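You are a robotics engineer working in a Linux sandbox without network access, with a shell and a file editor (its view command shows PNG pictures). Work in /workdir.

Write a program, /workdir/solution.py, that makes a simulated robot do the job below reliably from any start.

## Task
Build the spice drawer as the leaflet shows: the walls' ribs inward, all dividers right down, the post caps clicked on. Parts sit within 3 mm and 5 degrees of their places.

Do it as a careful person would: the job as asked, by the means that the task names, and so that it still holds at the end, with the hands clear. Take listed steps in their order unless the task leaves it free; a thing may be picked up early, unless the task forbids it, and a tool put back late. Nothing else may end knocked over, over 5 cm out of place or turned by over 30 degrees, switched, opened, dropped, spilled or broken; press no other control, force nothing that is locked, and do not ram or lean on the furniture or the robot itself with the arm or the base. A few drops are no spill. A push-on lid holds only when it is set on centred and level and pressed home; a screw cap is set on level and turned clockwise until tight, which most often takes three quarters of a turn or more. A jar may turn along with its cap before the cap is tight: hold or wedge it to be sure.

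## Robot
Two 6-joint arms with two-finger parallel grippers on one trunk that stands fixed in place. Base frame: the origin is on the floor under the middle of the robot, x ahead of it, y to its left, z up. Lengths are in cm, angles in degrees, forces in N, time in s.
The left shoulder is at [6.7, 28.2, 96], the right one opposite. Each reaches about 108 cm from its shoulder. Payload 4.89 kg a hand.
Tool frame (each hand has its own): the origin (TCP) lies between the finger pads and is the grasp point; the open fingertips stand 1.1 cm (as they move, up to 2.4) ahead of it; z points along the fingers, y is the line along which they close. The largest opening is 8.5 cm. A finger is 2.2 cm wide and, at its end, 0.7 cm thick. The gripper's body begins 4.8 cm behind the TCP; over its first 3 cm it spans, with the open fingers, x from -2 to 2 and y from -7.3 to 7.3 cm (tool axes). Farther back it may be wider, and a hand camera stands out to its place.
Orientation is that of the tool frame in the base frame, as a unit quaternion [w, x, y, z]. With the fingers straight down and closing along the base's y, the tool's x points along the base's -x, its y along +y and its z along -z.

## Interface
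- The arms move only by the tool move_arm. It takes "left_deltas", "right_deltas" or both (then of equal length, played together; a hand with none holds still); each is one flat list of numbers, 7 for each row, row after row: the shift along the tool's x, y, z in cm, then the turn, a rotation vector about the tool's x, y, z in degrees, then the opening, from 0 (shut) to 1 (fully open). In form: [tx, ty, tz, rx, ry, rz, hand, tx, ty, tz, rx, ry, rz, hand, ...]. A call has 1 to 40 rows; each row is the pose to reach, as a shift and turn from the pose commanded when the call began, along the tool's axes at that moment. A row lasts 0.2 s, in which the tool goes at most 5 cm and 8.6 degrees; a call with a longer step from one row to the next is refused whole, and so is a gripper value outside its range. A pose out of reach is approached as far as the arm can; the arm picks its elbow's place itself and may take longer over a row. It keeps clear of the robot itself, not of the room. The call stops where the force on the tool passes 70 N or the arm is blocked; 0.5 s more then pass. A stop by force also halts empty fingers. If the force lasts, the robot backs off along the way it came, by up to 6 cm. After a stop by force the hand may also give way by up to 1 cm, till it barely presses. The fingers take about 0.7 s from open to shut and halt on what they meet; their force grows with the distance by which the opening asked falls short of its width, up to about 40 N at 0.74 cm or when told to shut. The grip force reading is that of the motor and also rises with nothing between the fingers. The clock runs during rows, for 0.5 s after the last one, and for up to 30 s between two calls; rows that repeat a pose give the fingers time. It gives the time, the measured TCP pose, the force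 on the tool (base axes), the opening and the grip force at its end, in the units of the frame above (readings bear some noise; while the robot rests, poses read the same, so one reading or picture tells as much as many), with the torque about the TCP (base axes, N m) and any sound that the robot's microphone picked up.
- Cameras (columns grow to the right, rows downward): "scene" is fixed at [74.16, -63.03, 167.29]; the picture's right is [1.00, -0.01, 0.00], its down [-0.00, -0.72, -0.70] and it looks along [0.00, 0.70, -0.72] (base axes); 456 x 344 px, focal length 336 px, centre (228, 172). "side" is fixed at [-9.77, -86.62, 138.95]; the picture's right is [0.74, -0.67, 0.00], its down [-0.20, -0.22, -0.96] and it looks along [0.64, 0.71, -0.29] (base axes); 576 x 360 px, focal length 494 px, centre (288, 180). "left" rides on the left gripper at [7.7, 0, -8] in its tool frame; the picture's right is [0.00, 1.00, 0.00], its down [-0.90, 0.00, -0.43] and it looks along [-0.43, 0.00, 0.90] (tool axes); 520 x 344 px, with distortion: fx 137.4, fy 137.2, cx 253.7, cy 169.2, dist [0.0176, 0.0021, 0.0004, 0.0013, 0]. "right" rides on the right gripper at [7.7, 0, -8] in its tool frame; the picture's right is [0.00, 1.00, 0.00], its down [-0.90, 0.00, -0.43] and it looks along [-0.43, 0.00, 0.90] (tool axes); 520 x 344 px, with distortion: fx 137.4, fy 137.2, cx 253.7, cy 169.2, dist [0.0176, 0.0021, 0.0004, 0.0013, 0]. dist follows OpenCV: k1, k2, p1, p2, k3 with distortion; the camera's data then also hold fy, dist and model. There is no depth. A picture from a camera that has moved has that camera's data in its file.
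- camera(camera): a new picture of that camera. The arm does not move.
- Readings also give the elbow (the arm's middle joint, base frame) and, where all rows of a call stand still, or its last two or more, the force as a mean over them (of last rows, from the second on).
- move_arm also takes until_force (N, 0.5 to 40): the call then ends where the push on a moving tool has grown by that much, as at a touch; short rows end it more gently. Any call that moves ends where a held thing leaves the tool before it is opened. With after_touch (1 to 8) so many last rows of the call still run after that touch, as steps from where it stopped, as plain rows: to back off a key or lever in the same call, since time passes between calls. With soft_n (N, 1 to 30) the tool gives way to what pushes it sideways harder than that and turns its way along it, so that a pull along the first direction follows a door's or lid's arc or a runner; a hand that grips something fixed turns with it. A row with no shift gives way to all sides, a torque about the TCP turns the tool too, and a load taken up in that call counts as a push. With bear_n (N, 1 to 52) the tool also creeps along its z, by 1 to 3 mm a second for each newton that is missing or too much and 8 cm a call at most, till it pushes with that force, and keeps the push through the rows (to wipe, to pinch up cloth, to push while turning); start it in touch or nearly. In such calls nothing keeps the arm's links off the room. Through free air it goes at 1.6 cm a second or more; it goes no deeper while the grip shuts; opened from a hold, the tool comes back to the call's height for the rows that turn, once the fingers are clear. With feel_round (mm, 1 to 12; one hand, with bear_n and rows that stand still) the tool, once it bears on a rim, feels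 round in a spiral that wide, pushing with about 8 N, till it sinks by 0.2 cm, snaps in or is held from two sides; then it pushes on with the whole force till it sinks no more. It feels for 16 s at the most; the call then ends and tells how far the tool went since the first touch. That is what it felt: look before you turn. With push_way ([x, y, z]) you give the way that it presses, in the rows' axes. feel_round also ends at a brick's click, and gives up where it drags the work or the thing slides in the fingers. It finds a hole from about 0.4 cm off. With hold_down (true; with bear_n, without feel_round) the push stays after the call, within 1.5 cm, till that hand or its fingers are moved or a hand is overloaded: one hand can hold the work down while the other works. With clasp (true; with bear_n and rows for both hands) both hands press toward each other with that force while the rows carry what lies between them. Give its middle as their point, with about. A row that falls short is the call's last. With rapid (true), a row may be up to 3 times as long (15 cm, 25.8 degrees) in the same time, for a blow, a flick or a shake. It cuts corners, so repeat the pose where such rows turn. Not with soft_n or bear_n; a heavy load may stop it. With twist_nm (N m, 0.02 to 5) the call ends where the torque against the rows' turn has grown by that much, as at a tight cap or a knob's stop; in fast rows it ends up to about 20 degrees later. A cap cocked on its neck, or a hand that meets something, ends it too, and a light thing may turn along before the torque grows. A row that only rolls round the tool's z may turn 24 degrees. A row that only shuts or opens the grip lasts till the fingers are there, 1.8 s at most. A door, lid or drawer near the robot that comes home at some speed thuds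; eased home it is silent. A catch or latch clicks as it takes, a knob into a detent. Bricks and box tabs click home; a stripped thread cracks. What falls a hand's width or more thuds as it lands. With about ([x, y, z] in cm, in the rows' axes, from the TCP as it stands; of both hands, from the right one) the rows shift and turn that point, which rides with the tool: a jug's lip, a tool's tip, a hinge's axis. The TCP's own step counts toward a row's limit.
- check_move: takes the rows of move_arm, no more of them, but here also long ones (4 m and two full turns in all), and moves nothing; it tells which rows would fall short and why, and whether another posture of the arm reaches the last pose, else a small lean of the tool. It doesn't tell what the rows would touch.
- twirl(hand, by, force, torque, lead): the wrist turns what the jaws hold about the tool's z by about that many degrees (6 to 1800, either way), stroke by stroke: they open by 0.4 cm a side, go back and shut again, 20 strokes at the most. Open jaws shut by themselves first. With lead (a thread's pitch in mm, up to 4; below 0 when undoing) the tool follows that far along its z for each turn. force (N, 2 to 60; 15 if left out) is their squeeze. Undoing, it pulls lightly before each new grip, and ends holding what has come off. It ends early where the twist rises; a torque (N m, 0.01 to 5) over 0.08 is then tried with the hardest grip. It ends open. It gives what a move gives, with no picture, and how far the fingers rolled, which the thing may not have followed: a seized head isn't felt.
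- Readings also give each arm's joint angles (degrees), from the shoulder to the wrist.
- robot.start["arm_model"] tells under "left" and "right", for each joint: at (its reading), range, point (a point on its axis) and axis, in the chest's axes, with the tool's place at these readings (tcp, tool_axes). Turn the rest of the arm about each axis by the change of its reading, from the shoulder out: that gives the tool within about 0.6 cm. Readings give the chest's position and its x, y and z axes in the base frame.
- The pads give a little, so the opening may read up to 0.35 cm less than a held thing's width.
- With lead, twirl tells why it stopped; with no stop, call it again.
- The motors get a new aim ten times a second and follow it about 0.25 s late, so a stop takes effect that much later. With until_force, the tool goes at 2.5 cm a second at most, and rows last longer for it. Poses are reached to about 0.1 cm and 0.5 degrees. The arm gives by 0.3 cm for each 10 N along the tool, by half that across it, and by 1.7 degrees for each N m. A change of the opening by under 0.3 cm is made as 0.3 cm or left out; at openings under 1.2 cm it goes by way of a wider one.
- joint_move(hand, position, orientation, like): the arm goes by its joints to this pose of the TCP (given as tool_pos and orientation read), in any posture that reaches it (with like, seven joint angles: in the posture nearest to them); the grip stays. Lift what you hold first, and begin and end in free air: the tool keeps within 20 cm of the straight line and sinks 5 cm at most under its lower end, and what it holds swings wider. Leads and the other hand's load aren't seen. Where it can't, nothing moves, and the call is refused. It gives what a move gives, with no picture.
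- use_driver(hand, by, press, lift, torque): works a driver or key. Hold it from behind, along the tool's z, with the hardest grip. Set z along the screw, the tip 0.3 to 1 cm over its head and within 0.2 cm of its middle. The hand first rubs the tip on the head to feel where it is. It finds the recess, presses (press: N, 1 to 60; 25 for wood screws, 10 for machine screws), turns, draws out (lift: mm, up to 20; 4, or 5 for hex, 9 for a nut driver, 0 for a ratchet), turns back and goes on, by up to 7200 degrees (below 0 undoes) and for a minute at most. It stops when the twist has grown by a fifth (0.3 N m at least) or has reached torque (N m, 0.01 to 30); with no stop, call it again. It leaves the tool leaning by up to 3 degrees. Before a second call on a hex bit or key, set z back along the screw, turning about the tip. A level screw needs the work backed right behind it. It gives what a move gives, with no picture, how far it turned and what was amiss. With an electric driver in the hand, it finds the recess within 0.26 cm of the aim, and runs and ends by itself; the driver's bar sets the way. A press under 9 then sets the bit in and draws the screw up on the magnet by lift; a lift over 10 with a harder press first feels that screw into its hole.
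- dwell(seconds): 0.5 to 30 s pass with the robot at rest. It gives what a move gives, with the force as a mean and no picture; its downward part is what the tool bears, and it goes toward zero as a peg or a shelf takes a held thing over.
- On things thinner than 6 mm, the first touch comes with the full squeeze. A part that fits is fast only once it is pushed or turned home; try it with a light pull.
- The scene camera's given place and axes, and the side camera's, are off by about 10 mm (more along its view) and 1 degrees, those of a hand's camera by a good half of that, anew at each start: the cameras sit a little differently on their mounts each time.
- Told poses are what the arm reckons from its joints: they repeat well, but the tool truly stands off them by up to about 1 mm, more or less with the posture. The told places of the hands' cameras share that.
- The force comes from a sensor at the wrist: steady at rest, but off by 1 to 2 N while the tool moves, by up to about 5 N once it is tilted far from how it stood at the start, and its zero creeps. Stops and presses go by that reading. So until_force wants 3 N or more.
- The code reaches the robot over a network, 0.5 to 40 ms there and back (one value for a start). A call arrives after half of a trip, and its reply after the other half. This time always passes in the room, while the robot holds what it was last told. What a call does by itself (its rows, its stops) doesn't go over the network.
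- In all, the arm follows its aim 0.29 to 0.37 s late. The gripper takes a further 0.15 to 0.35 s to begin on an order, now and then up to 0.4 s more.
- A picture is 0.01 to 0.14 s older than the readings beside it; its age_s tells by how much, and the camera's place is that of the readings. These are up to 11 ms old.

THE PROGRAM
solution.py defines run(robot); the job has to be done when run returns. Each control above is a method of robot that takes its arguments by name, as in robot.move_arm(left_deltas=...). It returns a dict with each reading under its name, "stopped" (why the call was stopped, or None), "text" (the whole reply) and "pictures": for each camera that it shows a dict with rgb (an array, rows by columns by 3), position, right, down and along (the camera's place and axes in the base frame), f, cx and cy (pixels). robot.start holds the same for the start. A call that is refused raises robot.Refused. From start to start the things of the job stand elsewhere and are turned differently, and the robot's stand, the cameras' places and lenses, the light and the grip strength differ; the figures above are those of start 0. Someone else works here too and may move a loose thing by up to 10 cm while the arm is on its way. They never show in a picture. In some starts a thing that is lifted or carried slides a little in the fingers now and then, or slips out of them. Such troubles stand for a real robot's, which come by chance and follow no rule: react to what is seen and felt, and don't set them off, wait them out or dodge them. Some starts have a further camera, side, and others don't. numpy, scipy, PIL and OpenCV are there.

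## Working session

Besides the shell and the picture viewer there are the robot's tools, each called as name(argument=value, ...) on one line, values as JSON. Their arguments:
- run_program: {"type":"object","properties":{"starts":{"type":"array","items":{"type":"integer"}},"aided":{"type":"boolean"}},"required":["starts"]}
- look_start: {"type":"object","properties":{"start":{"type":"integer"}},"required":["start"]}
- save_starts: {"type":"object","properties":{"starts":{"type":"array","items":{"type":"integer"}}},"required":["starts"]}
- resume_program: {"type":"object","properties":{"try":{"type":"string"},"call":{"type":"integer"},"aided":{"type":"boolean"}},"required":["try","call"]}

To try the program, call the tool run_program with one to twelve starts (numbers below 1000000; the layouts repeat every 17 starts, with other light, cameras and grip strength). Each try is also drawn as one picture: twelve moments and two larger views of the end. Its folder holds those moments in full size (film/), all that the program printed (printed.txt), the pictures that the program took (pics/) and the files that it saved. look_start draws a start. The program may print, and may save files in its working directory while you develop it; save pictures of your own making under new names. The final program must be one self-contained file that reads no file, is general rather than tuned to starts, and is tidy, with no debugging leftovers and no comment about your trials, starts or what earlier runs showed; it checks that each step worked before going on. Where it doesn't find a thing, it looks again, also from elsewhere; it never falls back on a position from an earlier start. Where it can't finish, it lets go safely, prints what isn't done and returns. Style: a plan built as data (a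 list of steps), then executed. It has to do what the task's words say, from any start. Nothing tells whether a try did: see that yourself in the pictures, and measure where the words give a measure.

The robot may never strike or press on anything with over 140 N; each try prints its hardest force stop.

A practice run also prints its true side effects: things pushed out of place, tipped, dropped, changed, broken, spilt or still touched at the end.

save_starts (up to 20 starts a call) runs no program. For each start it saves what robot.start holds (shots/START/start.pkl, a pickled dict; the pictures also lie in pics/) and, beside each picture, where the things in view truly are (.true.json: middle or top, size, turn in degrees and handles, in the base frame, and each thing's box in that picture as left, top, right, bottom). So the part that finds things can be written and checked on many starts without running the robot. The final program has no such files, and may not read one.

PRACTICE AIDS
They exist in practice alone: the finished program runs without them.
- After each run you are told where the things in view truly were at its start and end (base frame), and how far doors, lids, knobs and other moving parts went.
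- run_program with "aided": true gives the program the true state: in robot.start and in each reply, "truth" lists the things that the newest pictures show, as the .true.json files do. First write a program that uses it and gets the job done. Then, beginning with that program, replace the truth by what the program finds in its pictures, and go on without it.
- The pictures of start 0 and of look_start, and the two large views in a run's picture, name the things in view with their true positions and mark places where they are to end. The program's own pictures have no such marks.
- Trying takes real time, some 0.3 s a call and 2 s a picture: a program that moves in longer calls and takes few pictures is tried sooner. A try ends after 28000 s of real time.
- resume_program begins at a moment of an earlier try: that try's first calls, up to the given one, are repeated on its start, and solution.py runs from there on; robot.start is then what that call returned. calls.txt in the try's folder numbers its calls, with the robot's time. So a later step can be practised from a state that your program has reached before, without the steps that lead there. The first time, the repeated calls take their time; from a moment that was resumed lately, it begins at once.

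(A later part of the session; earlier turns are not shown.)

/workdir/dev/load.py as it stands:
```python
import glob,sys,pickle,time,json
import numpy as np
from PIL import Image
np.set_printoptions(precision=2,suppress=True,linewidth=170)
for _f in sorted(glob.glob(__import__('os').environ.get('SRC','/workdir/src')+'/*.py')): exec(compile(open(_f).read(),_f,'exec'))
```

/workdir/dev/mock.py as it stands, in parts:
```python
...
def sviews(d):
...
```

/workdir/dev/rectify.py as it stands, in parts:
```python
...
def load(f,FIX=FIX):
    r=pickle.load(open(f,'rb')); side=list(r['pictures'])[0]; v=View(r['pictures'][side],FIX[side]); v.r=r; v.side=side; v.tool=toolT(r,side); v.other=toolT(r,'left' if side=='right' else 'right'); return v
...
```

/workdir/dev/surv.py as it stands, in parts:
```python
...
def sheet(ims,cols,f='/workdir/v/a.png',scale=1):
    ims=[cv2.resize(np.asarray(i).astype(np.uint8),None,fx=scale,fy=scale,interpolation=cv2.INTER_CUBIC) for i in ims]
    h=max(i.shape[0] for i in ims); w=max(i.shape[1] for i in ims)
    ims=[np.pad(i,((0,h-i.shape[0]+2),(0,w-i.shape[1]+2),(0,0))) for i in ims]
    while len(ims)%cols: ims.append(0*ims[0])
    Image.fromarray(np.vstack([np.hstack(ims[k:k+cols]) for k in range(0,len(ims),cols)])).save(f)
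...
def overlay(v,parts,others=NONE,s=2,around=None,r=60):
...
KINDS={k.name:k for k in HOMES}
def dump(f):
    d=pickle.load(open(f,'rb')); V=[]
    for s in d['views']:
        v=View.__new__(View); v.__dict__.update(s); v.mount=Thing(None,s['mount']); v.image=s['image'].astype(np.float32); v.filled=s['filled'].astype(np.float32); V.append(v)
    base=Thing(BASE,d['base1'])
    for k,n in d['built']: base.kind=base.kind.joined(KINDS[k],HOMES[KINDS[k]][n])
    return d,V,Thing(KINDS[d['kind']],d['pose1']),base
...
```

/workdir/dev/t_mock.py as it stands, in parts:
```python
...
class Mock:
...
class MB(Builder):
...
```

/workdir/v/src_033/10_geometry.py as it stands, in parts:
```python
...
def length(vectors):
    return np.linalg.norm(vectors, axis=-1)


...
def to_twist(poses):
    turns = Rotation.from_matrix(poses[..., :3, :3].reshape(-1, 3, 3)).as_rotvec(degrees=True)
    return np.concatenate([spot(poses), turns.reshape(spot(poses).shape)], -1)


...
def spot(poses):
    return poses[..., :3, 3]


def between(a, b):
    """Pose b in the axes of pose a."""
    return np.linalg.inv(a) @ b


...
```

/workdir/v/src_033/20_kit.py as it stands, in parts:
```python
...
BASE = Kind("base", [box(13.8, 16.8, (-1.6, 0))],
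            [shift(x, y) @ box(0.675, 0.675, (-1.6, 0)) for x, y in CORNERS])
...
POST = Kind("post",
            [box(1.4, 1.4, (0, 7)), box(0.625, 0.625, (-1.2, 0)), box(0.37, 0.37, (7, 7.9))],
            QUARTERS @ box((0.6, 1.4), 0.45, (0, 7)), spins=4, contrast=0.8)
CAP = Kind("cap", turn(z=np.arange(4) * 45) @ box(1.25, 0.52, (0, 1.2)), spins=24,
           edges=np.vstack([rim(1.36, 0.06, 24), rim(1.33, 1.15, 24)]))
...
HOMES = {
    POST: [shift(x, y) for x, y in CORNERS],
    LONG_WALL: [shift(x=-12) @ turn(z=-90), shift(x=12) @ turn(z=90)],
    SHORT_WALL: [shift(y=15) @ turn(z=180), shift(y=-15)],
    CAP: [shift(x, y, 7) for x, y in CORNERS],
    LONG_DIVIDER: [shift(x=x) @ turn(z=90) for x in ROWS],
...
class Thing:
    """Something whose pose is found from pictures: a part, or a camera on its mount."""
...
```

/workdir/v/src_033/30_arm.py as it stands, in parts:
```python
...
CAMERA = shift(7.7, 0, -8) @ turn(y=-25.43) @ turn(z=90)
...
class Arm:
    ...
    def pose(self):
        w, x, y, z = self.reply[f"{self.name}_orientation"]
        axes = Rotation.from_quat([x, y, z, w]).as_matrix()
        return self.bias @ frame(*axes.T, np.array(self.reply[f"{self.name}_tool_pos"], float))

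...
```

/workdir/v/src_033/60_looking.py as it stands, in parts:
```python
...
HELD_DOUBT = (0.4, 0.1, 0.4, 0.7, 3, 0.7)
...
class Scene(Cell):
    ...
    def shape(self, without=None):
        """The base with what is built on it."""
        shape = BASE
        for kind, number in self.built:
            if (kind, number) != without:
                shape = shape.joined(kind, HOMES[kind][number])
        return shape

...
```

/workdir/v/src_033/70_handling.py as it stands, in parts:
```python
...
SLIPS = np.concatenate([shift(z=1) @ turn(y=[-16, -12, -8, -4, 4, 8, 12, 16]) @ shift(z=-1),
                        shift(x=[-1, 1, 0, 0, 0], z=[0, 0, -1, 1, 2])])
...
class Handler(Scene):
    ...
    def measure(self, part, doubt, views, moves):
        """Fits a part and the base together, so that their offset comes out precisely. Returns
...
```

```bash
cd /workdir && export OMP_NUM_THREADS=1 OPENBLAS_NUM_THREADS=1 && grep -n "def overlay" -A22 dev/*.py | cut -d- -f3- | head -40; grep -n "def sheet" -A10 dev/*.py | head -14; cat > /tmp/t_c.py <<'E'
exec(open('/workdir/dev/mock.py').read()); np.set_printoptions(precision=2,suppress=True,linewidth=200)
ims=[]
for f in sys.argv[1:]:
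    d=pickle.load(open(f'/workdir/runs/{f}.pkl','rb')); V=sviews(d); p=Thing(CAP,d['pose1'])
    tool=V[0].told@np.linalg.inv(CAMERA)
    print(f,'cap up',d['pose1'][:3,2],'tool z',tool[:3,2],'tool y',tool[:3,1],'cap up in tool',between(tool,d['pose1'])[:3,2],'cap in tool',spot(between(tool,d['pose1'])),'prior y in tool',between(tool,d['pose'])[:3,1])
    for v in V:
        ims.append(overlay(v,[],d['others'],5,p.middle,28)); ims.append(overlay(v,[p],d['others'],5,p.middle,28))
sheet(ims,6)
E
python /tmp/t_c.py 041_start181/m04{54,60,91,97} 041_start181/m0504
```

```text
dev/surv.py:20:def overlay(v,parts,others=NONE,s=2,around=None,r=60):
    im=np.clip(v.image,0,255).astype(np.uint8); o=np.zeros(2)
    if around is not None:
        c=v.project(np.array([around]))[0]; o=np.round(c-r); im=cv2.warpAffine(im,np.float32([[1,0,-o[0]],[0,1,-o[1]]]),(2*r,2*r))
    im=cv2.resize(im,None,fx=s,fy=s,interpolation=cv2.INTER_CUBIC)
    solids=np.concatenate([others,*(p.boxes for p in parts)])
    for p in parts:
        P,off,sure,_=sightings(p.pose,p.kind.edges,v,solids,1.5)
        if len(P):
          for u,g in zip(v.project(P),sure*np.exp(-(off/.9)**2)):
            cv2.circle(im,tuple(int(round(a)) for a in (u-o+.5)*s-.5),1,(0,255,0) if g>.25 else (255,0,0),-1)
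    return im
def calibrated(n):
    cal=pickle.load(open('/workdir/v/cal.pkl','rb')); d=survey(n); arms,V=views_of(d)
    for a,m in zip(arms,cal[n][0]):
        a.mount.pose=m; vs=[v for v in V if v.mount is a.mount]; b=Thing(BASE,cal[n][1])
        refine({b:(2,2,.04,.01,.01,3),a.mount:(.7,)*6},vs,NONE,(2,1.5))
        for v in vs: v.told=cal[n][1]@np.linalg.inv(b.pose)@v.told
    return d,[v for v in V if v.tag!='park'],Thing(BASE,cal[n][1])
def truth_err(p,d):
    name={'post':'corner post','cap':'post cap'}.get(p.kind.name,p.kind.name)
    c=spot(p.pose@{POST:shift(z=3.35),LONG_WALL:shift(0,.35,3.5),SHORT_WALL:shift(0,.35,3.5)}.get(p.kind,shift(z=p.kind.height/2)))
    e=[c-t['centre'] for t in d['truth'] if t['name']==name]; return min(e,key=length)
dev/surv.py:5:def sheet(ims,cols,f='/workdir/v/a.png',scale=1):
dev/surv.py-6-    ims=[cv2.resize(np.asarray(i).astype(np.uint8),None,fx=scale,fy=scale,interpolation=cv2.INTER_CUBIC) for i in ims]
dev/surv.py-7-    h=max(i.shape[0] for i in ims); w=max(i.shape[1] for i in ims)
dev/surv.py-8-    ims=[np.pad(i,((0,h-i.shape[0]+2),(0,w-i.shape[1]+2),(0,0))) for i in ims]
dev/surv.py-9-    while len(ims)%cols: ims.append(0*ims[0])
dev/surv.py-10-    Image.fromarray(np.vstack([np.hstack(ims[k:k+cols]) for k in range(0,len(ims),cols)])).save(f)
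dev/surv.py-11-class Dummy:
dev/surv.py-12-    start=pickle.load(open('/workdir/shots/0/start.pkl','rb'))
dev/surv.py-13-def views_of(d):
dev/surv.py-14-    arms=[Arm(Dummy,'left'),Arm(Dummy,'right')]; V=[]
dev/surv.py-15-    for s in d['shots']:
041_start181/m0454 cap up [-0.01 -0.09  1.  ] tool z [-0. -0. -1.] tool y [ 0.5  -0.87  0.  ] cap up in tool [-0.06  0.07 -1.  ] cap in tool [0.08 0.05 2.66] prior y in tool [-0.87 -0.5   0.  ]
041_start181/m0460 cap up [0.   0.04 1.  ] tool z [-0.06 -0.07 -1.  ] tool y [ 0.   -1.    0.07] cap up in tool [-0.06  0.03 -1.  ] cap in tool [ 0.04 -0.02  2.62] prior y in tool [-0.86 -0.5   0.02]
041_start181/m0491 cap up [0.08 0.08 0.99] tool z [-0.06 -0.03 -1.  ] tool y [-0.01 -1.    0.03] cap up in tool [ 0.02 -0.05 -1.  ] cap in tool [0.02 0.17 2.58] prior y in tool [-0.87 -0.5   0.04]
041_start181/m0497 cap up [-0.08 -0.08  0.99] tool z [-0.01 -0.06 -1.  ] tool y [ 0.    1.   -0.06] cap up in tool [ 0.09 -0.14 -0.99] cap in tool [0.03 0.06 2.62] prior y in tool [-0.87 -0.5   0.01]
041_start181/m0504 cap up [-0.09 -0.09  0.99] tool z [ 0.14 -0.09 -0.99] tool y [-0.99 -0.   -0.14] cap up in tool [ 0.18 -0.05 -0.98] cap in tool [0.01 0.06 2.57] prior y in tool [-0.87 -0.5  -0.01]
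```

View /workdir/v/a.png

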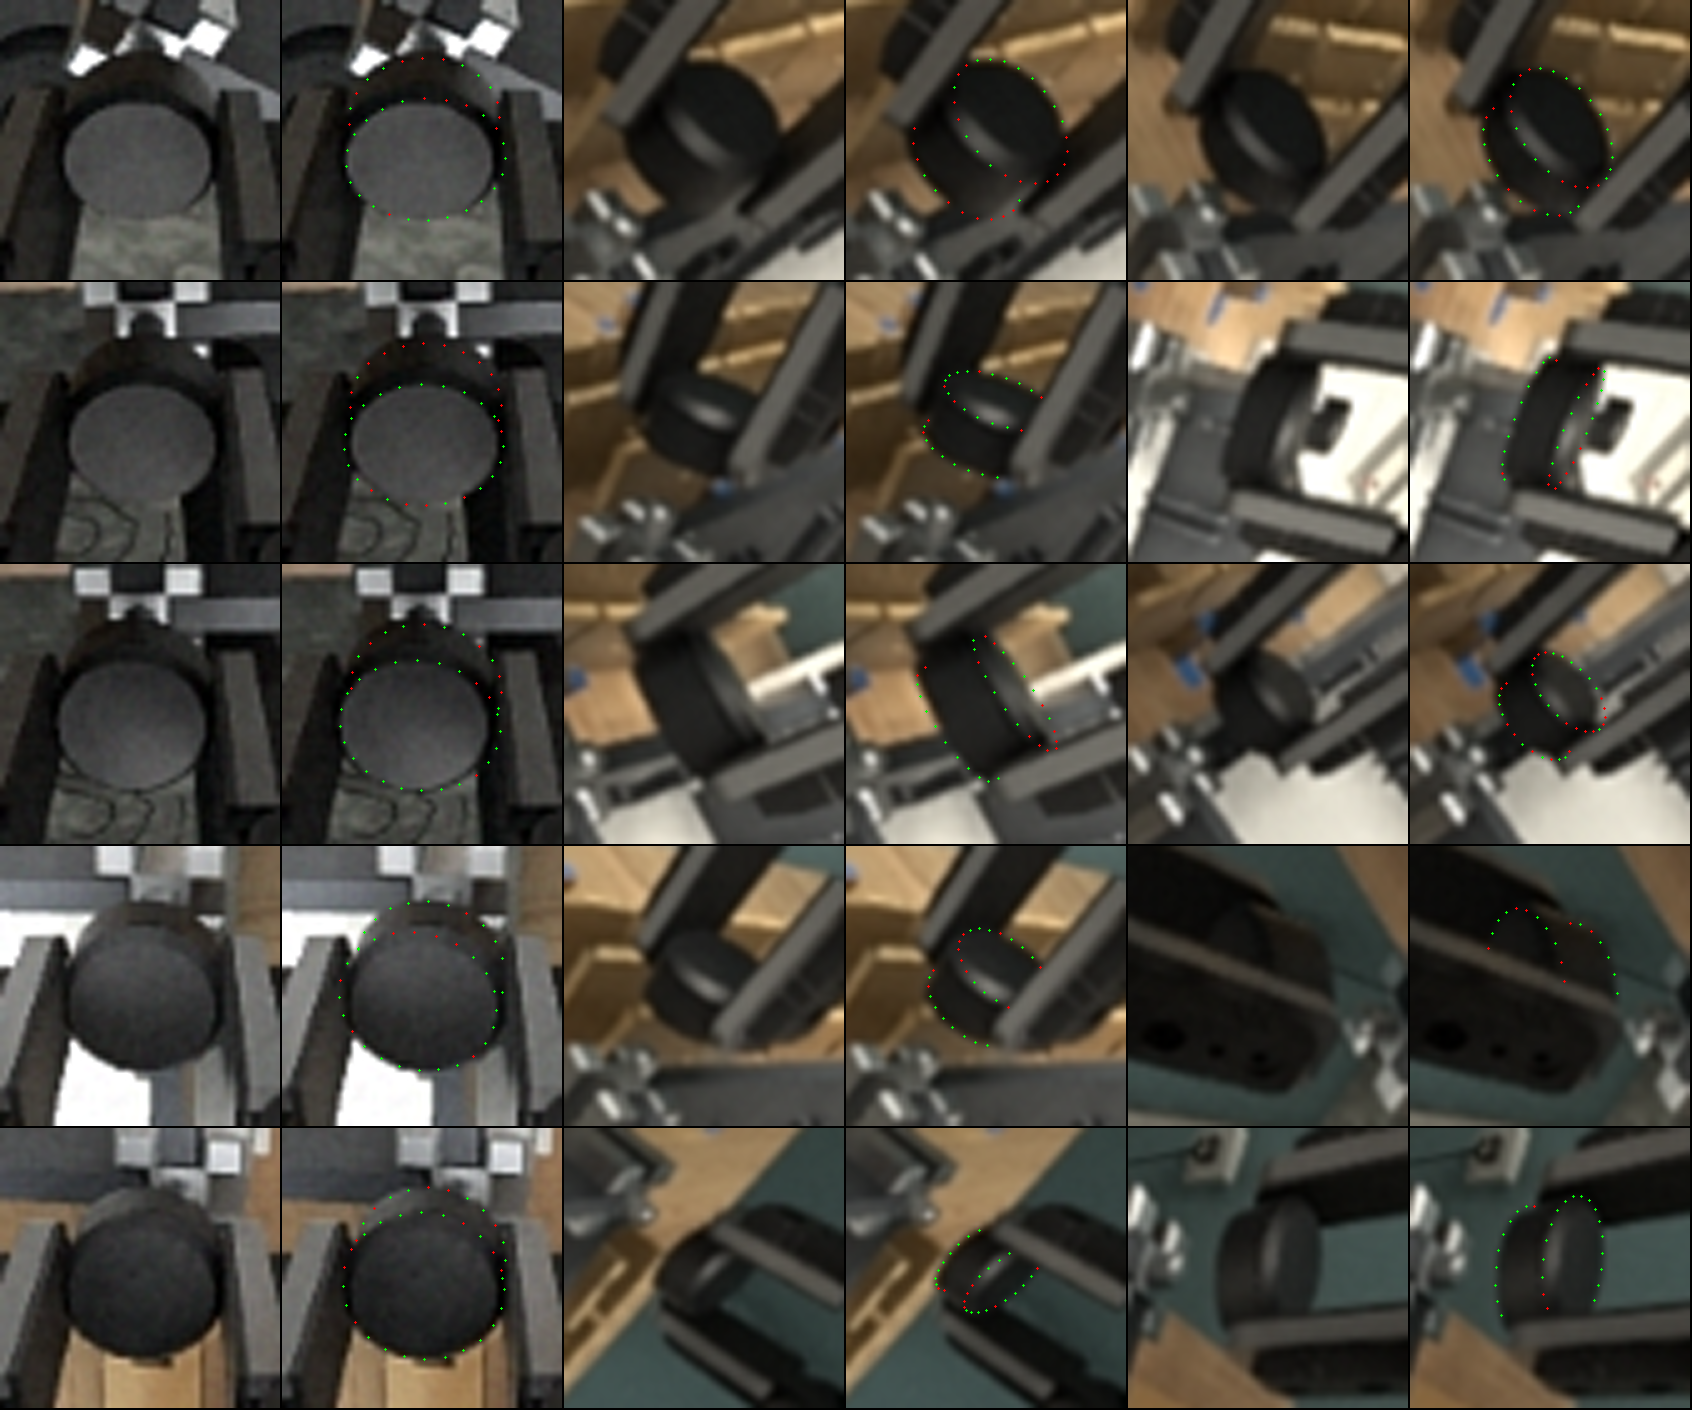

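```bash
cd /workdir && export OMP_NUM_THREADS=1 OPENBLAS_NUM_THREADS=1 && cat > /tmp/t_l.py <<'E'
import glob,re,numpy as np,collections
np.set_printoptions(precision=2,suppress=True,linewidth=200)
for kind in ('cap','post'):
  ok,blk,tilts,tries,hov,sank=[],[],[],[],[],[]
  for f in sorted(glob.glob('/workdir/runs/0[34]*/log.txt')+glob.glob('/workdir/runs/02[4-9]*/log.txt')):
    cur=None; ins=False; last=None
    for l in open(f):
        w=l.split(']',1)[1].split() if ']' in l else []
        if not w: continue
        if w[0]=='take': cur=w[2].split('@')[0]; ins=False
        if cur!=kind: continue
        if w[0]=='insert': ins=True; n=0; m=0
        if not ins: continue
        if w[0]=='measure':
            v=np.array(re.search(r'part \[(.*?)\]',l).group(1).split(),float); tilts.append(v); m+=1
        if w[0]=='feel' and w[1]=='8': last=float(w[3])-0.3
        if w[0]=='lower':
            n+=1
            if 'None' in l: ok.append(np.nan if last is None else last); tries.append((n,f.split('/')[-2])); hov.append(m)
            else: blk.append(last)
            last=None
        if w[0]=='press': sank.append(float(w[3])); ins=False
        if w[0] in('recover',): ins=False
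  ok=np.array(ok); blk=np.array([b for b in blk if b is not None]); T=np.array(tilts)
  print(kind,len(ok),'entered',np.histogram(ok[~np.isnan(ok)],np.arange(-.3,.41,.05))[0],'no stop',np.isnan(ok).sum())
  print(' blocked',np.sort(blk))
  print(' tries',collections.Counter(t for t,_ in tries),[x for x in tries if x[0]>2]); print(' measures',collections.Counter(hov))
  print(' rms',np.sqrt((T**2).mean(0)),'p95',np.percentile(abs(T),95,0),'max',abs(T).max(0)); print(' sank',np.percentile(sank,[0,5,50,95,100]))
E
python /tmp/t_l.py
```

```text
cap 110 entered [ 0  0  0  0  0  0  0  1 10 31 29 23  8  0] no stop 8
 blocked [0.35 0.35 0.36 0.36 0.36 0.36 0.36 0.37 0.37 0.37 0.37 0.38 0.38 0.38 0.38 0.38 0.38 0.38 0.38 0.39 0.39 0.39 0.39 0.39 0.4  0.4  0.4  0.4  0.4  0.45 0.62 0.63 0.64 0.64 0.69 0.69 0.71 0.72 0.72
 0.72 0.72 0.72 0.73 0.73 0.74 0.74 0.74 0.74 0.74 0.74 0.74 0.74 0.75 0.76 0.77 0.77 0.79 0.79 0.8  0.8  0.82 0.82 0.82 0.82 0.82 0.83 0.83 0.83 0.83 0.84 0.84 0.85 0.85 0.85 0.86 0.89 0.89 0.9
 0.93]
 tries Counter({1: 91, 2: 10, 3: 2, 4: 2, 14: 1, 12: 1, 15: 1, 6: 1, 9: 1}) [(14, '024_start135'), (3, '027_start145'), (12, '029_start150'), (3, '037_start2020'), (15, '037_start2078'), (6, '037_start2107'), (4, '037_start2116'), (9, '041_start183'), (4, '041_start183')]
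 measures Counter({1: 88, 2: 15, 3: 5, 4: 2})
 rms [0.09 0.08 0.08 1.47 3.47 0.25] p95 [0.18 0.16 0.16 2.97 6.   0.44] max [ 0.29  0.24  0.2   7.3  19.2   0.76]
 sank [0.04 0.17 0.38 0.58 0.66]
post 138 entered [0 0 0 0 1 1 0 5 1 0 0 0 0 0] no stop 130
 blocked [0.74 0.94 0.96 0.96 0.98 0.99 1.   1.01 1.02 1.04 1.04 1.06 1.11 1.16 1.29 1.3  1.31 1.31 1.32 1.32 1.32 1.32 2.55]
 tries Counter({1: 129, 2: 6, 8: 1, 3: 1, 9: 1}) [(8, '024_start136'), (3, '041_start176'), (9, '041_start179')]
 measures Counter({1: 135, 3: 2, 2: 1})
 rms [0.11 0.07 0.22 0.53 0.8  0.39] p95 [0.17 0.14 0.24 0.95 1.56 0.74] max [0.8  0.26 1.68 1.86 3.18 1.44]
 sank [-0.01  0.    0.01  0.02  0.03]
```

```bash
cd /workdir && export OMP_NUM_THREADS=1 OPENBLAS_NUM_THREADS=1 && sed -i "s/for kind in ('cap','post'):/for kind in sys.argv[1:]:/; s/^import glob/import sys,glob/" /tmp/t_l.py && python /tmp/t_l.py long short cross | cut -c1-400; cat > /tmp/t_m.py <<'E'
exec(open('/workdir/dev/mock.py').read()); np.set_printoptions(precision=2,suppress=True,linewidth=200)
import glob,re
kind={'cap':CAP,'post':POST}[sys.argv[1]]; part=int(sys.argv[2])
todo=[]
for f in sorted(glob.glob('/workdir/runs/0[34]*/log.txt')+glob.glob('/workdir/runs/02[4-9]*/log.txt')):
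    cur=None; first=False
    for l in open(f):
        w=l.split(']',1)[1].split() if ']' in l else []
        if not w: continue
        if w[0]=='take': cur=w[2].split('@')[0]; first=False; rec=None
        if cur!=kind.name: continue
        if w[0]=='insert' and rec is None: first=True
        if w[0]=='measure' and first:
            first=False; n=int(re.search(r' c(\d+)\]',l).group(1)); rec=dict(f=f.replace('log.txt',f'm{n:04d}.pkl'),low=[]); todo.append(rec)
        if w[0]=='lower' and rec: rec['low'].append(0 if 'None' in l else float(l.split('-> [')[1].split()[0]))
B=MB(Mock(0)); out=[]
VAR={'old':(0,HELD_DOUBT),'spun':(1,HELD_DOUBT),'tight':(1,(0.4,0.1,0.4,0.7,1,0.7)),'tighter':(1,(0.2,0.1,0.2,0.3,0.5,0.3))}
if kind is POST: VAR={k:VAR[k] for k in ('old','spun')}
for rec in todo[part::2]:
    try: d=pickle.load(open(rec['f'],'rb'))
    except FileNotFoundError: continue
    B.layout=d['base']; B.built=[(KINDS[k],n) for k,n in d['built']]; B.fixed=d['others']; res={}
    for name,(spun,doubt) in VAR.items():
        V=sviews(d); tool=V[0].told@np.linalg.inv(CAMERA); pose=d['pose']
        if spun: pose=pose@kind.spins[np.argmax(abs((between(tool,pose)@kind.spins)[:,1,1]))]
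        p=Thing(kind,pose); B.parts=[p]; B.base=Thing(BASE,d['base']); B.base.kind=B.shape(); hold=between(tool,pose)
        q=B.measure(p,doubt,V,between(hold,SLIPS@hold))
        R=tool[:3,:3]; tw=to_twist(between(pose,p.pose))
        home=min((h for h in HOMES[kind]),key=lambda h:length(spot(B.base.pose@h)-spot(p.pose)))
        res[name]=np.r_[R.T@(spot(p.pose)-spot(pose)),R.T@pose[:3,:3]@tw[3:],q,(R.T@(spot(p.pose)-spot(B.base.pose@home)))[:2]]
    out.append((rec,res))
pickle.dump(out,open(f'/tmp/m_{kind.name}_{part}.pkl','wb'))
E
(timeout 550 python /tmp/t_m.py cap 0 & timeout 550 python /tmp/t_m.py cap 1; wait); ls -la /tmp/m_cap*
```

```text
long 142 entered [0 0 0 0 0 1 2 4 3 0 0 1 0 0] no stop 131
 blocked [3.22 3.25 3.34]
 tries Counter({1: 123, 2: 14, 4: 3, 3: 1, 5: 1}) [(4, '026_start137'), (3, '026_start139'), (5, '027_start143'), (4, '037_start2078'), (4, '037_start2078')]
 measures Counter({1: 136, 2: 5, 3: 1})
 rms [0.15 0.1  0.18 0.95 0.67 0.19] p95 [0.21 0.2  0.18 1.83 0.63 0.4 ] max [1.27 0.26 1.85 3.22 5.72 0.48]
 sank [0.   0.   0.   0.01 0.01]
short 59 entered [0 0 0 0 0 2 3 2 0 0 2 0 1 0] no stop 49
 blocked []
 tries Counter({1: 55, 2: 2, 5: 1, 3: 1}) [(5, '037_start2116'), (3, '041_start179')]
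 measures Counter({1: 56, 2: 3})
 rms [0.12 0.08 0.1  0.52 0.88 0.21] p95 [0.23 0.15 0.24 1.05 0.76 0.4 ] max [0.38 0.22 0.37 1.26 4.31 0.47]
 sank [-0.02  0.    0.01  0.02  0.03]
cross 101 entered [ 0  0  0  0  0  0  4 24 19  6  1  1  0  0] no stop 46
 blocked [0.25 0.27 0.27 0.27 0.27 0.27 0.27 0.27 0.28 0.28 0.28 0.28 0.29 0.29 0.29 0.29 0.29 0.3  0.3  0.3  0.31 0.31 0.31 2.48 2.51 2.56 2.56]
 tries Counter({1: 92, 2: 6, 3: 3}) [(3, '024_start135'), (3, '027_start145'), (3, '041_start184')]
 measures Counter({1: 98, 2: 3})
 rms [0.08 0.09 0.08 1.15 0.8  0.2 ] p95 [0.15 0.17 0.17 1.86 0.95 0.43] max [0.25 0.22 0.36 2.36 5.72 0.72]
 sank [0.   0.   0.   0.01 0.02]
-rw-r--r-- 1 agent agent 26922 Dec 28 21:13 /tmp/m_cap_0.pkl
-rw-r--r-- 1 agent agent 27214 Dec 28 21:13 /tmp/m_cap_1.pkl
```

```bash
cd /workdir && export OMP_NUM_THREADS=1 OPENBLAS_NUM_THREADS=1 && cat > /tmp/t_n.py <<'E'
import pickle,sys,numpy as np
np.set_printoptions(precision=2,suppress=True,linewidth=200)
O=sum((pickle.load(open(f'/tmp/m_{sys.argv[1]}_{k}.pkl','rb')) for k in (0,1)),[])
for name in O[0][1]:
    A=np.array([r[name] for _,r in O]); print(name,len(A),'mean',A.mean(0)[:7],'sd',A.std(0)[:7],'max',abs(A).max(0)[:6])
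bad=[(rec,r) for rec,r in O if rec['low'] and rec['low'][0]>0.55]
good=[(rec,r) for rec,r in O if rec['low'] and rec['low'][0]<=0.55]
for name in list(O[0][1])[1:]:
    print(name,'shift vs old on good: rms',np.sqrt(np.mean([(r[name][7:]-r['old'][7:])**2 for _,r in good],0)))
for rec,r in bad:
    print(rec['f'][14:],np.array(rec['low'][:9]))
    for n in r: print('    ',n.ljust(8),r[n])
E
python /tmp/t_n.py cap
```

```text
old 112 mean [ 0.  0.  0.  0. -0. -0.  1.] sd [0. 0. 0. 0. 0. 0. 0.] max [0. 0. 0. 0. 0. 0.]
spun 112 mean [ 0.  0.  0.  0.  0. -0.  1.] sd [0. 0. 0. 0. 0. 0. 0.] max [0. 0. 0. 0. 0. 0.]
tight 112 mean [ 0.  0.  0.  0.  0. -0.  1.] sd [0. 0. 0. 0. 0. 0. 0.] max [0. 0. 0. 0. 0. 0.]
tighter 112 mean [ 0.  0.  0.  0.  0. -0.  1.] sd [0. 0. 0. 0. 0. 0. 0.] max [0. 0. 0. 0. 0. 0.]
spun shift vs old on good: rms [0. 0.]
tight shift vs old on good: rms [0. 0.]
tighter shift vs old on good: rms [0. 0.]
024_start132/m0610.pkl [0.77 0.  ]
     old      [ 0.    0.    0.    0.   -0.    0.    1.   -0.26 -0.07]
     spun     [ 0.    0.    0.   -0.   -0.   -0.    1.   -0.26 -0.07]
     tight    [ 0.    0.    0.   -0.   -0.   -0.    1.   -0.26 -0.07]
     tighter  [ 0.    0.    0.   -0.   -0.   -0.    1.   -0.26 -0.07]
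024_start133/m0530.pkl [0.72 0.  ]
     old      [ 0.    0.    0.    0.    0.    0.    1.   -0.05 -0.06]
     spun     [ 0.    0.    0.   -0.    0.   -0.    1.   -0.05 -0.06]
     tight    [ 0.    0.    0.   -0.    0.   -0.    1.   -0.05 -0.06]
     tighter  [ 0.    0.    0.   -0.    0.   -0.    1.   -0.05 -0.06]
037_start2116/m0523.pkl [0.86 0.64 0.83 0.  ]
     old      [ 0.    0.    0.   -0.   -0.   -0.    1.   -0.06 -0.01]
     spun     [ 0.    0.    0.    0.   -0.    0.    1.   -0.06 -0.01]
     tight    [ 0.    0.    0.    0.   -0.    0.    1.   -0.06 -0.01]
     tighter  [ 0.    0.    0.    0.   -0.    0.    1.   -0.06 -0.01]
041_start181/m0454.pkl [0.82 0.82 0.85 0.83 0.4  0.39 0.37 0.75]
     old      [ 0.    0.    0.    0.   -0.    0.    1.   -0.05 -0.01]
     spun     [ 0.    0.    0.    0.   -0.    0.    1.   -0.05 -0.01]
     tight    [ 0.    0.    0.    0.   -0.    0.    1.   -0.05 -0.01]
     tighter  [ 0.    0.    0.    0.   -0.    0.    1.   -0.05 -0.01]
041_start183/m0473.pkl [0.74 0.74 0.38 0.8  0.8  0.38 0.82 0.4  0.  ]
     old      [ 0.    0.    0.   -0.   -0.   -0.    1.   -0.23  0.02]
     spun     [ 0.    0.    0.   -0.   -0.   -0.    1.   -0.23  0.02]
     tight    [ 0.    0.    0.   -0.   -0.   -0.    1.   -0.23  0.02]
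     tighter  [ 0.    0.    0.   -0.   -0.   -0.    1.   -0.23  0.02]
041_start183/m0558.pkl [0.69 0.62 0.63 0.  ]
     old      [ 0.    0.    0.    0.    0.   -0.    1.   -0.06  0.1 ]
     spun     [ 0.    0.    0.   -0.    0.   -0.    1.   -0.06  0.1 ]
     tight    [ 0.    0.    0.   -0.    0.   -0.    1.   -0.06  0.1 ]
     tighter  [ 0.    0.    0.   -0.    0.   -0.    1.   -0.06  0.1 ]
027_start144/m0519.pkl [0.69 0.  ]
     old      [ 0.    0.    0.    0.    0.   -0.    1.   -0.01  0.02]
     spun     [ 0.    0.    0.    0.    0.   -0.    1.   -0.01  0.02]
     tight    [ 0.    0.    0.    0.    0.   -0.    1.   -0.01  0.02]
     tighter  [ 0.    0.    0.    0.    0.   -0.    1.   -0.01  0.02]
027_start145/m0605.pkl [0.77 0.73 0.  ]
     old      [ 0.    0.    0.    0.    0.   -0.    1.   -0.04  0.02]
     spun     [ 0.    0.    0.    0.    0.   -0.    1.   -0.04  0.02]
     tight    [ 0.    0.    0.    0.    0.   -0.    1.   -0.04  0.02]
     tighter  [ 0.    0.    0.    0.    0.   -0.    1.   -0.04  0.02]
029_start150/m0600.pkl [0.84 0.74 0.79 0.74 0.37 0.74 0.9  0.45 0.73]
     old      [ 0.    0.    0.   -0.    0.    0.    1.    0.07  0.02]
     spun     [ 0.    0.    0.    0.   -0.    0.    1.    0.07  0.02]
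     tight    [ 0.    0.    0.    0.   -0.    0.    1.    0.07  0.02]
     tighter  [ 0.    0.    0.    0.   -0.    0.    1.    0.07  0.02]
037_start149/m0460.pkl [0.72 0.  ]
     old      [ 0.    0.    0.    0.   -0.    0.    1.   -0.32 -0.08]
     spun     [ 0.    0.    0.    0.    0.    0.    1.   -0.32 -0.08]
     tight    [ 0.    0.    0.    0.    0.    0.    1.   -0.32 -0.08]
     tighter  [ 0.    0.    0.    0.    0.    0.    1.   -0.32 -0.08]
037_start2020/m0461.pkl [0.82 0.74 0.  ]
     old      [ 0.    0.    0.    0.    0.   -0.    1.   -0.03  0.06]
     spun     [ 0.    0.    0.    0.    0.   -0.    1.   -0.03  0.06]
     tight    [ 0.    0.    0.    0.    0.   -0.    1.   -0.03  0.06]
     tighter  [ 0.    0.    0.    0.    0.   -0.    1.   -0.03  0.06]
037_start2078/m0514.pkl [0.85 0.76 0.83 0.89 0.39 0.83 0.38 0.74 0.37]
     old      [ 0.    0.    0.   -0.    0.   -0.    1.   -0.    0.03]
     spun     [ 0.    0.    0.    0.   -0.    0.    1.   -0.    0.03]
     tight    [ 0.    0.    0.    0.   -0.    0.    1.   -0.    0.03]
     tighter  [ 0.    0.    0.    0.   -0.    0.    1.   -0.    0.03]
037_start2107/m0438.pkl [0.93 0.89 0.39 0.39 0.4  0.  ]
     old      [ 0.    0.    0.   -0.   -0.    0.    1.    0.01  0.04]
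     spun     [ 0.    0.    0.    0.   -0.   -0.    1.    0.01  0.04]
     tight    [ 0.    0.    0.    0.   -0.   -0.    1.    0.01  0.04]
     tighter  [ 0.    0.    0.    0.   -0.   -0.    1.    0.01  0.04]
041_start176/m0554.pkl [0.74 0.  ]
     old      [ 0.    0.    0.   -0.   -0.    0.    1.   -0.03 -0.01]
     spun     [ 0.    0.    0.   -0.   -0.    0.    1.   -0.03 -0.01]
     tight    [ 0.    0.    0.   -0.   -0.    0.    1.   -0.03 -0.01]
     tighter  [ 0.    0.    0.   -0.   -0.    0.    1.   -0.03 -0.01]
041_start178/m0719.pkl [0.79 0.  ]
     old      [ 0.    0.    0.   -0.    0.    0.    1.    0.02 -0.04]
     spun     [ 0.    0.    0.    0.   -0.    0.    1.    0.02 -0.04]
     tight    [ 0.    0.    0.    0.   -0.    0.    1.    0.02 -0.04]
     tighter  [ 0.    0.    0.    0.   -0.    0.    1.    0.02 -0.04]
041_start180/m0404.pkl [0.72 0.  ]
     old      [ 0.    0.    0.    0.    0.    0.    1.   -0.54 -0.01]
     spun     [ 0.    0.    0.   -0.    0.   -0.    1.   -0.54 -0.01]
     tight    [ 0.    0.    0.   -0.    0.   -0.    1.   -0.54 -0.01]
     tighter  [ 0.    0.    0.   -0.    0.   -0.    1.   -0.54 -0.01]
041_start180/m0453.pkl [0.72 0.  ]
     old      [ 0.    0.    0.    0.    0.   -0.    1.    0.01  0.  ]
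     spun     [ 0.    0.    0.    0.    0.   -0.    1.    0.01  0.  ]
     tight    [ 0.    0.    0.    0.    0.   -0.    1.    0.01  0.  ]
     tighter  [ 0.    0.    0.    0.    0.   -0.    1.    0.01  0.  ]
041_start182/m0443.pkl [0.64 0.  ]
     old      [ 0.    0.    0.    0.    0.   -0.    1.    1.29  0.04]
     spun     [ 0.    0.    0.    0.    0.   -0.    1.    1.29  0.04]
     tight    [ 0.    0.    0.    0.    0.   -0.    1.    1.29  0.04]
     tighter  [ 0.    0.    0.    0.    0.   -0.    1.    1.29  0.04]
041_start184/m0609.pkl [0.72 0.  ]
     old      [ 0.    0.    0.    0.   -0.   -0.    1.    0.03 -0.05]
     spun     [ 0.    0.    0.    0.    0.    0.    1.    0.03 -0.05]
     tight    [ 0.    0.    0.    0.    0.    0.    1.    0.03 -0.05]
     tighter  [ 0.    0.    0.    0.    0.    0.    1.    0.03 -0.05]
```

```bash
cd /workdir && export OMP_NUM_THREADS=1 OPENBLAS_NUM_THREADS=1 && sed -i 's/B=MB(Mock(0))/B=Builder(Mock(0))/' /tmp/t_m.py && time (timeout 570 python /tmp/t_m.py cap 0 & timeout 570 python /tmp/t_m.py cap 1; wait); python /tmp/t_n.py cap
```

```text
old 112 mean [-0.02  0.03  0.04 -0.08 -0.01 -0.01  0.43] sd [0.1  0.06 0.08 1.83 2.66 0.39 0.05] max [0.31 0.14 0.19 5.58 8.73 1.37]
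spun 112 mean [-0.04  0.03  0.04 -0.06 -0.05  0.03  0.43] sd [0.1  0.06 0.08 0.56 3.28 0.29 0.05] max [0.3  0.17 0.19 1.13 6.14 0.62]
tight 112 mean [-0.02  0.03  0.04 -0.05  0.19  0.    0.42] sd [0.1  0.06 0.08 0.61 2.15 0.29 0.05] max [ 0.28  0.16  0.2   1.57 10.86  0.65]
tighter 112 mean [-0.02  0.03  0.04 -0.01  0.29 -0.02  0.41] sd [0.1  0.06 0.08 0.22 1.91 0.11 0.05] max [0.27 0.17 0.23 0.44 8.19 0.26]
spun shift vs old on good: rms [0.04 0.03]
tight shift vs old on good: rms [0.03 0.03]
tighter shift vs old on good: rms [0.03 0.03]
024_start132/m0610.pkl [0.77 0.  ]
     old      [-0.21 -0.04  0.11  0.13 -1.36  0.42  0.4  -0.53 -0.14]
     spun     [-0.22 -0.04  0.12 -0.22 -1.41  0.46  0.4  -0.54 -0.13]
     tight    [-0.21 -0.04  0.12  0.06 -0.73 -0.01  0.39 -0.53 -0.13]
     tighter  [-0.19 -0.04  0.12  0.17  0.01 -0.04  0.38 -0.51 -0.13]
024_start133/m0530.pkl [0.72 0.  ]
     old      [ 0.1   0.05  0.11 -2.95  2.35 -0.21  0.43  0.13 -0.  ]
     spun     [-0.   -0.01  0.06  0.1   3.23 -0.04  0.42  0.04 -0.07]
     tight    [ 0.06 -0.    0.12  0.3   1.02 -0.21  0.42  0.1  -0.06]
     tighter  [ 0.04  0.    0.14 -0.03  0.1  -0.    0.42  0.08 -0.05]
037_start2116/m0523.pkl [0.86 0.64 0.83 0.  ]
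     old      [ 0.01  0.08 -0.02 -1.42  2.3  -0.07  0.35  0.04 -0.02]
     spun     [ 0.06  0.05 -0.01  0.1   3.49  0.    0.38  0.09 -0.05]
     tight    [ 0.05  0.04 -0.01  0.54  2.96 -0.04  0.37  0.07 -0.06]
     tighter  [-0.01  0.05 -0.02  0.26  1.08 -0.09  0.34  0.01 -0.05]
041_start181/m0454.pkl [0.82 0.82 0.85 0.83 0.4  0.39 0.37 0.75]
     old      [ 0.13  0.01 -0.05  3.5   3.55 -0.25  0.4   0.03  0.01]
     spun     [ 0.08 -0.05 -0.09 -0.46  3.1   0.42  0.4  -0.02 -0.05]
     tight    [ 0.06 -0.05 -0.09 -0.5   2.66  0.42  0.4  -0.04 -0.05]
     tighter  [ 0.02 -0.07 -0.1   0.11  1.17 -0.02  0.36 -0.08 -0.07]
041_start183/m0473.pkl [0.74 0.74 0.38 0.8  0.8  0.38 0.82 0.4  0.  ]
     old      [-0.09 -0.02 -0.06 -1.92 -2.74  0.62  0.43 -0.26 -0.22]
     spun     [-0.1  -0.05 -0.05  0.25 -3.2  -0.1   0.44 -0.27 -0.24]
     tight    [-0.09 -0.04 -0.03 -0.21 -1.68  0.02  0.44 -0.27 -0.24]
     tighter  [-0.08 -0.06  0.01  0.14 -0.16 -0.04  0.4  -0.25 -0.26]
041_start183/m0558.pkl [0.69 0.62 0.63 0.  ]
     old      [-0.19  0.06  0.08 -1.67  0.07 -0.22  0.36 -0.21  0.15]
     spun     [-0.19  0.04  0.07 -0.69  1.57 -0.23  0.37 -0.21  0.13]
     tight    [-0.19  0.05  0.08 -0.13  0.52  0.    0.36 -0.21  0.14]
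     tighter  [-0.19  0.04  0.06  0.14 -0.04  0.18  0.35 -0.21  0.14]
027_start144/m0519.pkl [0.69 0.  ]
     old      [-0.12  0.08  0.08 -1.17 -3.83  0.43  0.52 -0.27  0.05]
     spun     [-0.12  0.07  0.07 -0.2  -4.16  0.45  0.51 -0.28  0.04]
     tight    [-0.1   0.06  0.07  0.11 -2.67  0.    0.47 -0.25  0.03]
     tighter  [-0.11  0.06  0.07  0.03 -4.05  0.    0.5  -0.27  0.04]
027_start145/m0605.pkl [0.77 0.73 0.  ]
     old      [0.31 0.02 0.01 0.58 2.55 0.   0.44 0.35 0.08]
     spun     [ 0.26  0.03 -0.01 -0.4   2.56  0.43  0.44  0.31  0.09]
     tight    [ 0.27  0.02  0.01 -0.43  1.3   0.43  0.44  0.31  0.08]
     tighter  [ 0.27  0.03  0.02 -0.36  0.44 -0.11  0.44  0.31  0.09]
029_start150/m0600.pkl [0.84 0.74 0.79 0.74 0.37 0.74 0.9  0.45 0.73]
     old      [-0.03 -0.02 -0.14  2.23  3.96 -0.23  0.42  0.07 -0.05]
     spun     [-0.02 -0.   -0.14  1.13  4.24 -0.06  0.4   0.07 -0.03]
     tight    [-0.11 -0.   -0.11  1.05  1.93 -0.05  0.35 -0.02 -0.03]
     tighter  [ 0.03  0.13 -0.02  0.18  0.03 -0.09  0.39  0.12  0.1 ]
037_start149/m0460.pkl [0.72 0.  ]
     old      [-0.11  0.11  0.03 -0.12 -1.37  0.45  0.41 -0.53 -0.09]
     spun     [-0.16  0.12  0.05 -0.93 -3.86 -0.13  0.44 -0.58 -0.08]
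     tight    [-0.15  0.12  0.06 -0.5  -1.83  0.49  0.43 -0.57 -0.08]
     tighter  [-0.1   0.12  0.03 -0.17 -0.4   0.2   0.38 -0.52 -0.09]
037_start2020/m0461.pkl [0.82 0.74 0.  ]
     old      [-0.15  0.09 -0.05  3.29  2.85  0.45  0.4  -0.18  0.11]
     spun     [-0.18  0.05 -0.06  0.06  4.24 -0.    0.42 -0.21  0.07]
     tight    [-0.13  0.02 -0.03 -0.25  1.32 -0.23  0.37 -0.16  0.04]
     tighter  [-0.19  0.02 -0.05 -0.    4.07  0.    0.41 -0.22  0.05]
037_start2078/m0514.pkl [0.85 0.76 0.83 0.89 0.39 0.83 0.38 0.74 0.37]
     old      [-0.05 -0.05 -0.16  0.65  1.03  0.    0.3  -0.11 -0.03]
     spun     [-0.   -0.02 -0.16 -0.57  2.84  0.42  0.31 -0.06 -0.01]
     tight    [-0.04 -0.01 -0.16 -0.89  1.51 -0.27  0.31 -0.1   0.  ]
     tighter  [-0.06 -0.04 -0.15  0.14  0.65 -0.02  0.3  -0.12 -0.02]
037_start2107/m0438.pkl [0.93 0.89 0.39 0.39 0.4  0.  ]
     old      [-0.02  0.05 -0.15 -0.21 -1.25 -0.25  0.35  0.02  0.04]
     spun     [-0.29  0.03  0.18  0.33 -4.4   0.42  0.36 -0.25  0.01]
     tight    [-0.02  0.06 -0.15 -0.29 -1.21 -0.05  0.35  0.02  0.04]
     tighter  [-0.    0.05 -0.16 -0.15 -0.48 -0.02  0.36  0.03  0.04]
041_start176/m0554.pkl [0.74 0.  ]
     old      [ 0.    0.04  0.03  0.79 -1.64 -0.24  0.48  0.01 -0.02]
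     spun     [ 0.    0.04  0.03  0.79 -1.64 -0.24  0.48  0.01 -0.02]
     tight    [ 0.02  0.04  0.03  0.87 -0.84 -0.23  0.48  0.02 -0.02]
     tighter  [ 0.02  0.05  0.04  0.28 -0.18 -0.1   0.45  0.03 -0.02]
041_start178/m0719.pkl [0.79 0.  ]
     old      [-0.19  0.04 -0.01  0.79  3.46  0.01  0.49 -0.08  0.04]
     spun     [-0.16  0.06 -0.   -0.83  3.65 -0.27  0.5  -0.05  0.07]
     tight    [-0.18  0.06 -0.   -0.36  3.16  0.    0.5  -0.07  0.07]
     tighter  [-0.25  0.05 -0.01 -0.38  1.31 -0.11  0.47 -0.15  0.06]
041_start180/m0404.pkl [0.72 0.  ]
     old      [-0.14 -0.09  0.09  2.03 -1.82  0.02  0.41 -0.66 -0.2 ]
     spun     [-0.15 -0.06  0.11  0.11 -2.23 -0.02  0.4  -0.67 -0.17]
     tight    [-0.11 -0.07  0.08  0.56 -0.54 -0.35  0.4  -0.63 -0.18]
     tighter  [-0.1  -0.06  0.08  0.02 -0.18 -0.    0.4  -0.62 -0.17]
041_start180/m0453.pkl [0.72 0.  ]
     old      [ 0.02  0.01  0.03 -0.15 -2.48 -0.    0.37 -0.02  0.11]
     spun     [ 0.02  0.01  0.03 -0.15 -2.48 -0.    0.37 -0.02  0.11]
     tight    [ 0.04  0.01  0.03 -0.53 -0.29  0.43  0.36  0.01  0.11]
     tighter  [ 0.04  0.    0.03 -0.18  0.03  0.18  0.36  0.01  0.1 ]
041_start182/m0443.pkl [0.64 0.  ]
     old      [-0.18  0.06  0.1  -0.11 -0.23 -0.07  0.47  1.07  0.14]
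     spun     [-0.17  0.07  0.1  -0.38  0.21 -0.51  0.47  1.09  0.14]
     tight    [-0.17  0.06  0.1  -0.46  0.38  0.23  0.47  1.09  0.14]
     tighter  [-0.17  0.06  0.09 -0.23  0.27 -0.26  0.47  1.09  0.14]
041_start184/m0609.pkl [0.72 0.  ]
     old      [-0.04  0.05  0.04 -2.92 -2.68 -0.27  0.47 -0.09 -0.14]
     spun     [-0.05  0.04  0.04 -0.7  -3.79  0.    0.52 -0.1  -0.15]
     tight    [-0.03  0.04  0.06 -1.06 -1.88  0.44  0.49 -0.08 -0.15]
     tighter  [-0.05  0.02  0.1   0.13 -0.29 -0.09  0.44 -0.09 -0.18]
real	3m32.912s
user	6m21.892s
sys	0m9.709s
```

```bash
cd /workdir && export OMP_NUM_THREADS=1 OPENBLAS_NUM_THREADS=1 && python - <<'E'
import pickle,numpy as np
np.set_printoptions(precision=1,suppress=True,linewidth=200)
O=sum((pickle.load(open(f'/tmp/m_cap_{k}.pkl','rb')) for k in (0,1)),[])
for name in O[0][1]:
    A=np.array([r[name] for _,r in O]); t=np.linalg.norm(A[:,3:6],axis=1); print(name,'median',np.median(t).round(1),'>4:',(t>4).sum(),np.sort(t)[-12:])
for rec,r in O:
    if abs(r['tight'][4])>5 or abs(r['tighter'][4])>5: print(rec['f'][14:],rec['low'],[round(r[n][4],1) for n in r],[round(r[n][6],2) for n in r])
E
time (timeout 500 python /tmp/t_m.py post 0 & timeout 500 python /tmp/t_m.py post 1; wait); python /tmp/t_n.py post
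```

```text
old median 2.8 >4: 23 [4.6 4.6 4.7 4.8 5.  5.  5.2 5.4 5.8 6.6 7.4 8.8]
spun median 3.2 >4: 27 [4.5 4.5 4.6 4.6 4.6 4.8 4.8 4.9 5.  5.4 6.  6.2]
tight median 1.4 >4: 6 [ 3.2  3.2  3.3  3.3  3.4  4.   4.1  4.4  4.6  4.7  7.1 10.9]
tighter median 0.4 >4: 16 [4.1 4.1 4.1 4.2 4.2 4.2 4.2 4.3 4.3 4.4 7.6 8.2]
026_start139/m0702.pkl [0] [np.float64(8.7), np.float64(4.5), np.float64(10.9), np.float64(8.2)] [np.float64(0.44), np.float64(0.42), np.float64(0.45), np.float64(0.43)]
041_start182/m0498.pkl [0] [np.float64(7.3), np.float64(6.1), np.float64(7.1), np.float64(7.6)] [np.float64(0.42), np.float64(0.42), np.float64(0.42), np.float64(0.41)]
old 139 mean [-0.    0.02  0.02  0.1  -0.02  0.1   0.63] sd [0.09 0.06 0.13 0.5  0.75 0.39 0.07] max [0.27 0.21 0.81 1.65 3.11 1.43]
spun 139 mean [-0.    0.02  0.02  0.1  -0.03  0.09  0.63] sd [0.09 0.06 0.13 0.49 0.76 0.37 0.07] max [0.26 0.21 0.81 1.65 3.11 1.43]
spun shift vs old on good: rms [0.01 0.01]
024_start132/m0226.pkl [1.04 0.  ]
     old      [ 0.02 -0.06 -0.16 -0.22 -0.66  0.44  0.64  0.1  -0.08]
     spun     [ 0.   -0.05 -0.16 -0.22 -0.72  0.1   0.65  0.08 -0.08]
037_start2020/m0196.pkl [0.74 0.  ]
     old      [-0.02 -0.06 -0.02 -0.11 -0.29 -0.11  0.49 -2.55 -0.07]
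     spun     [-0.02 -0.06 -0.02 -0.11 -0.29 -0.11  0.49 -2.55 -0.07]
037_start2116/m0232.pkl [1.16 0.  ]
     old      [-0.02  0.08 -0.34  0.09  1.48 -0.66  0.59 -1.24  0.02]
     spun     [-0.02  0.08 -0.34  0.09  1.48 -0.66  0.59 -1.24  0.02]
041_start176/m0189.pkl [1.04 0.96 0.  ]
     old      [-0.08 -0.07  0.38  0.76  0.48 -0.23  0.54  0.5  -0.05]
     spun     [-0.05 -0.07  0.39  0.7   0.78 -0.12  0.53  0.53 -0.05]
024_start135/m0237.pkl [1.11 0.  ]
     old      [-0.    0.05 -0.06  0.39 -0.36 -0.03  0.75 -0.82 -0.06]
     spun     [-0.    0.05 -0.06  0.39 -0.36 -0.03  0.75 -0.82 -0.06]
024_start136/m0179.pkl [1.   1.06 1.01 0.96 0.98 1.02 0.99 0.  ]
     old      [ 0.1  -0.04 -0.12  0.93 -0.02  0.46  0.63  0.1  -0.1 ]
     spun     [ 0.1  -0.04 -0.12  0.93 -0.02  0.46  0.63  0.1  -0.1 ]
037_start2078/m0205.pkl [0.94 0.  ]
     old      [-0.03  0.04  0.15 -0.88  0.1  -0.44  0.53  0.67  0.17]
     spun     [-0.04  0.02  0.15 -0.53 -0.1  -0.3   0.52  0.65  0.15]
041_start179/m0106.pkl [2.55 0.  ]
     old      [ 0.02  0.01  0.01 -1.65  3.11  1.03  0.35  0.   -0.04]
     spun     [ 0.02  0.01  0.01 -1.65  3.11  1.03  0.35  0.   -0.04]
041_start179/m0177.pkl [1.32 1.32 1.32 1.32 1.31 1.31 1.29 1.3  0.  ]
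     old      [ 0.15 -0.07 -0.12  1.55 -2.57 -0.31  0.48 -0.61 -0.01]
     spun     [ 0.15 -0.07 -0.12  1.55 -2.57 -0.31  0.48 -0.61 -0.01]
real	1m41.698s
user	3m13.271s
sys	0m0.399s
```

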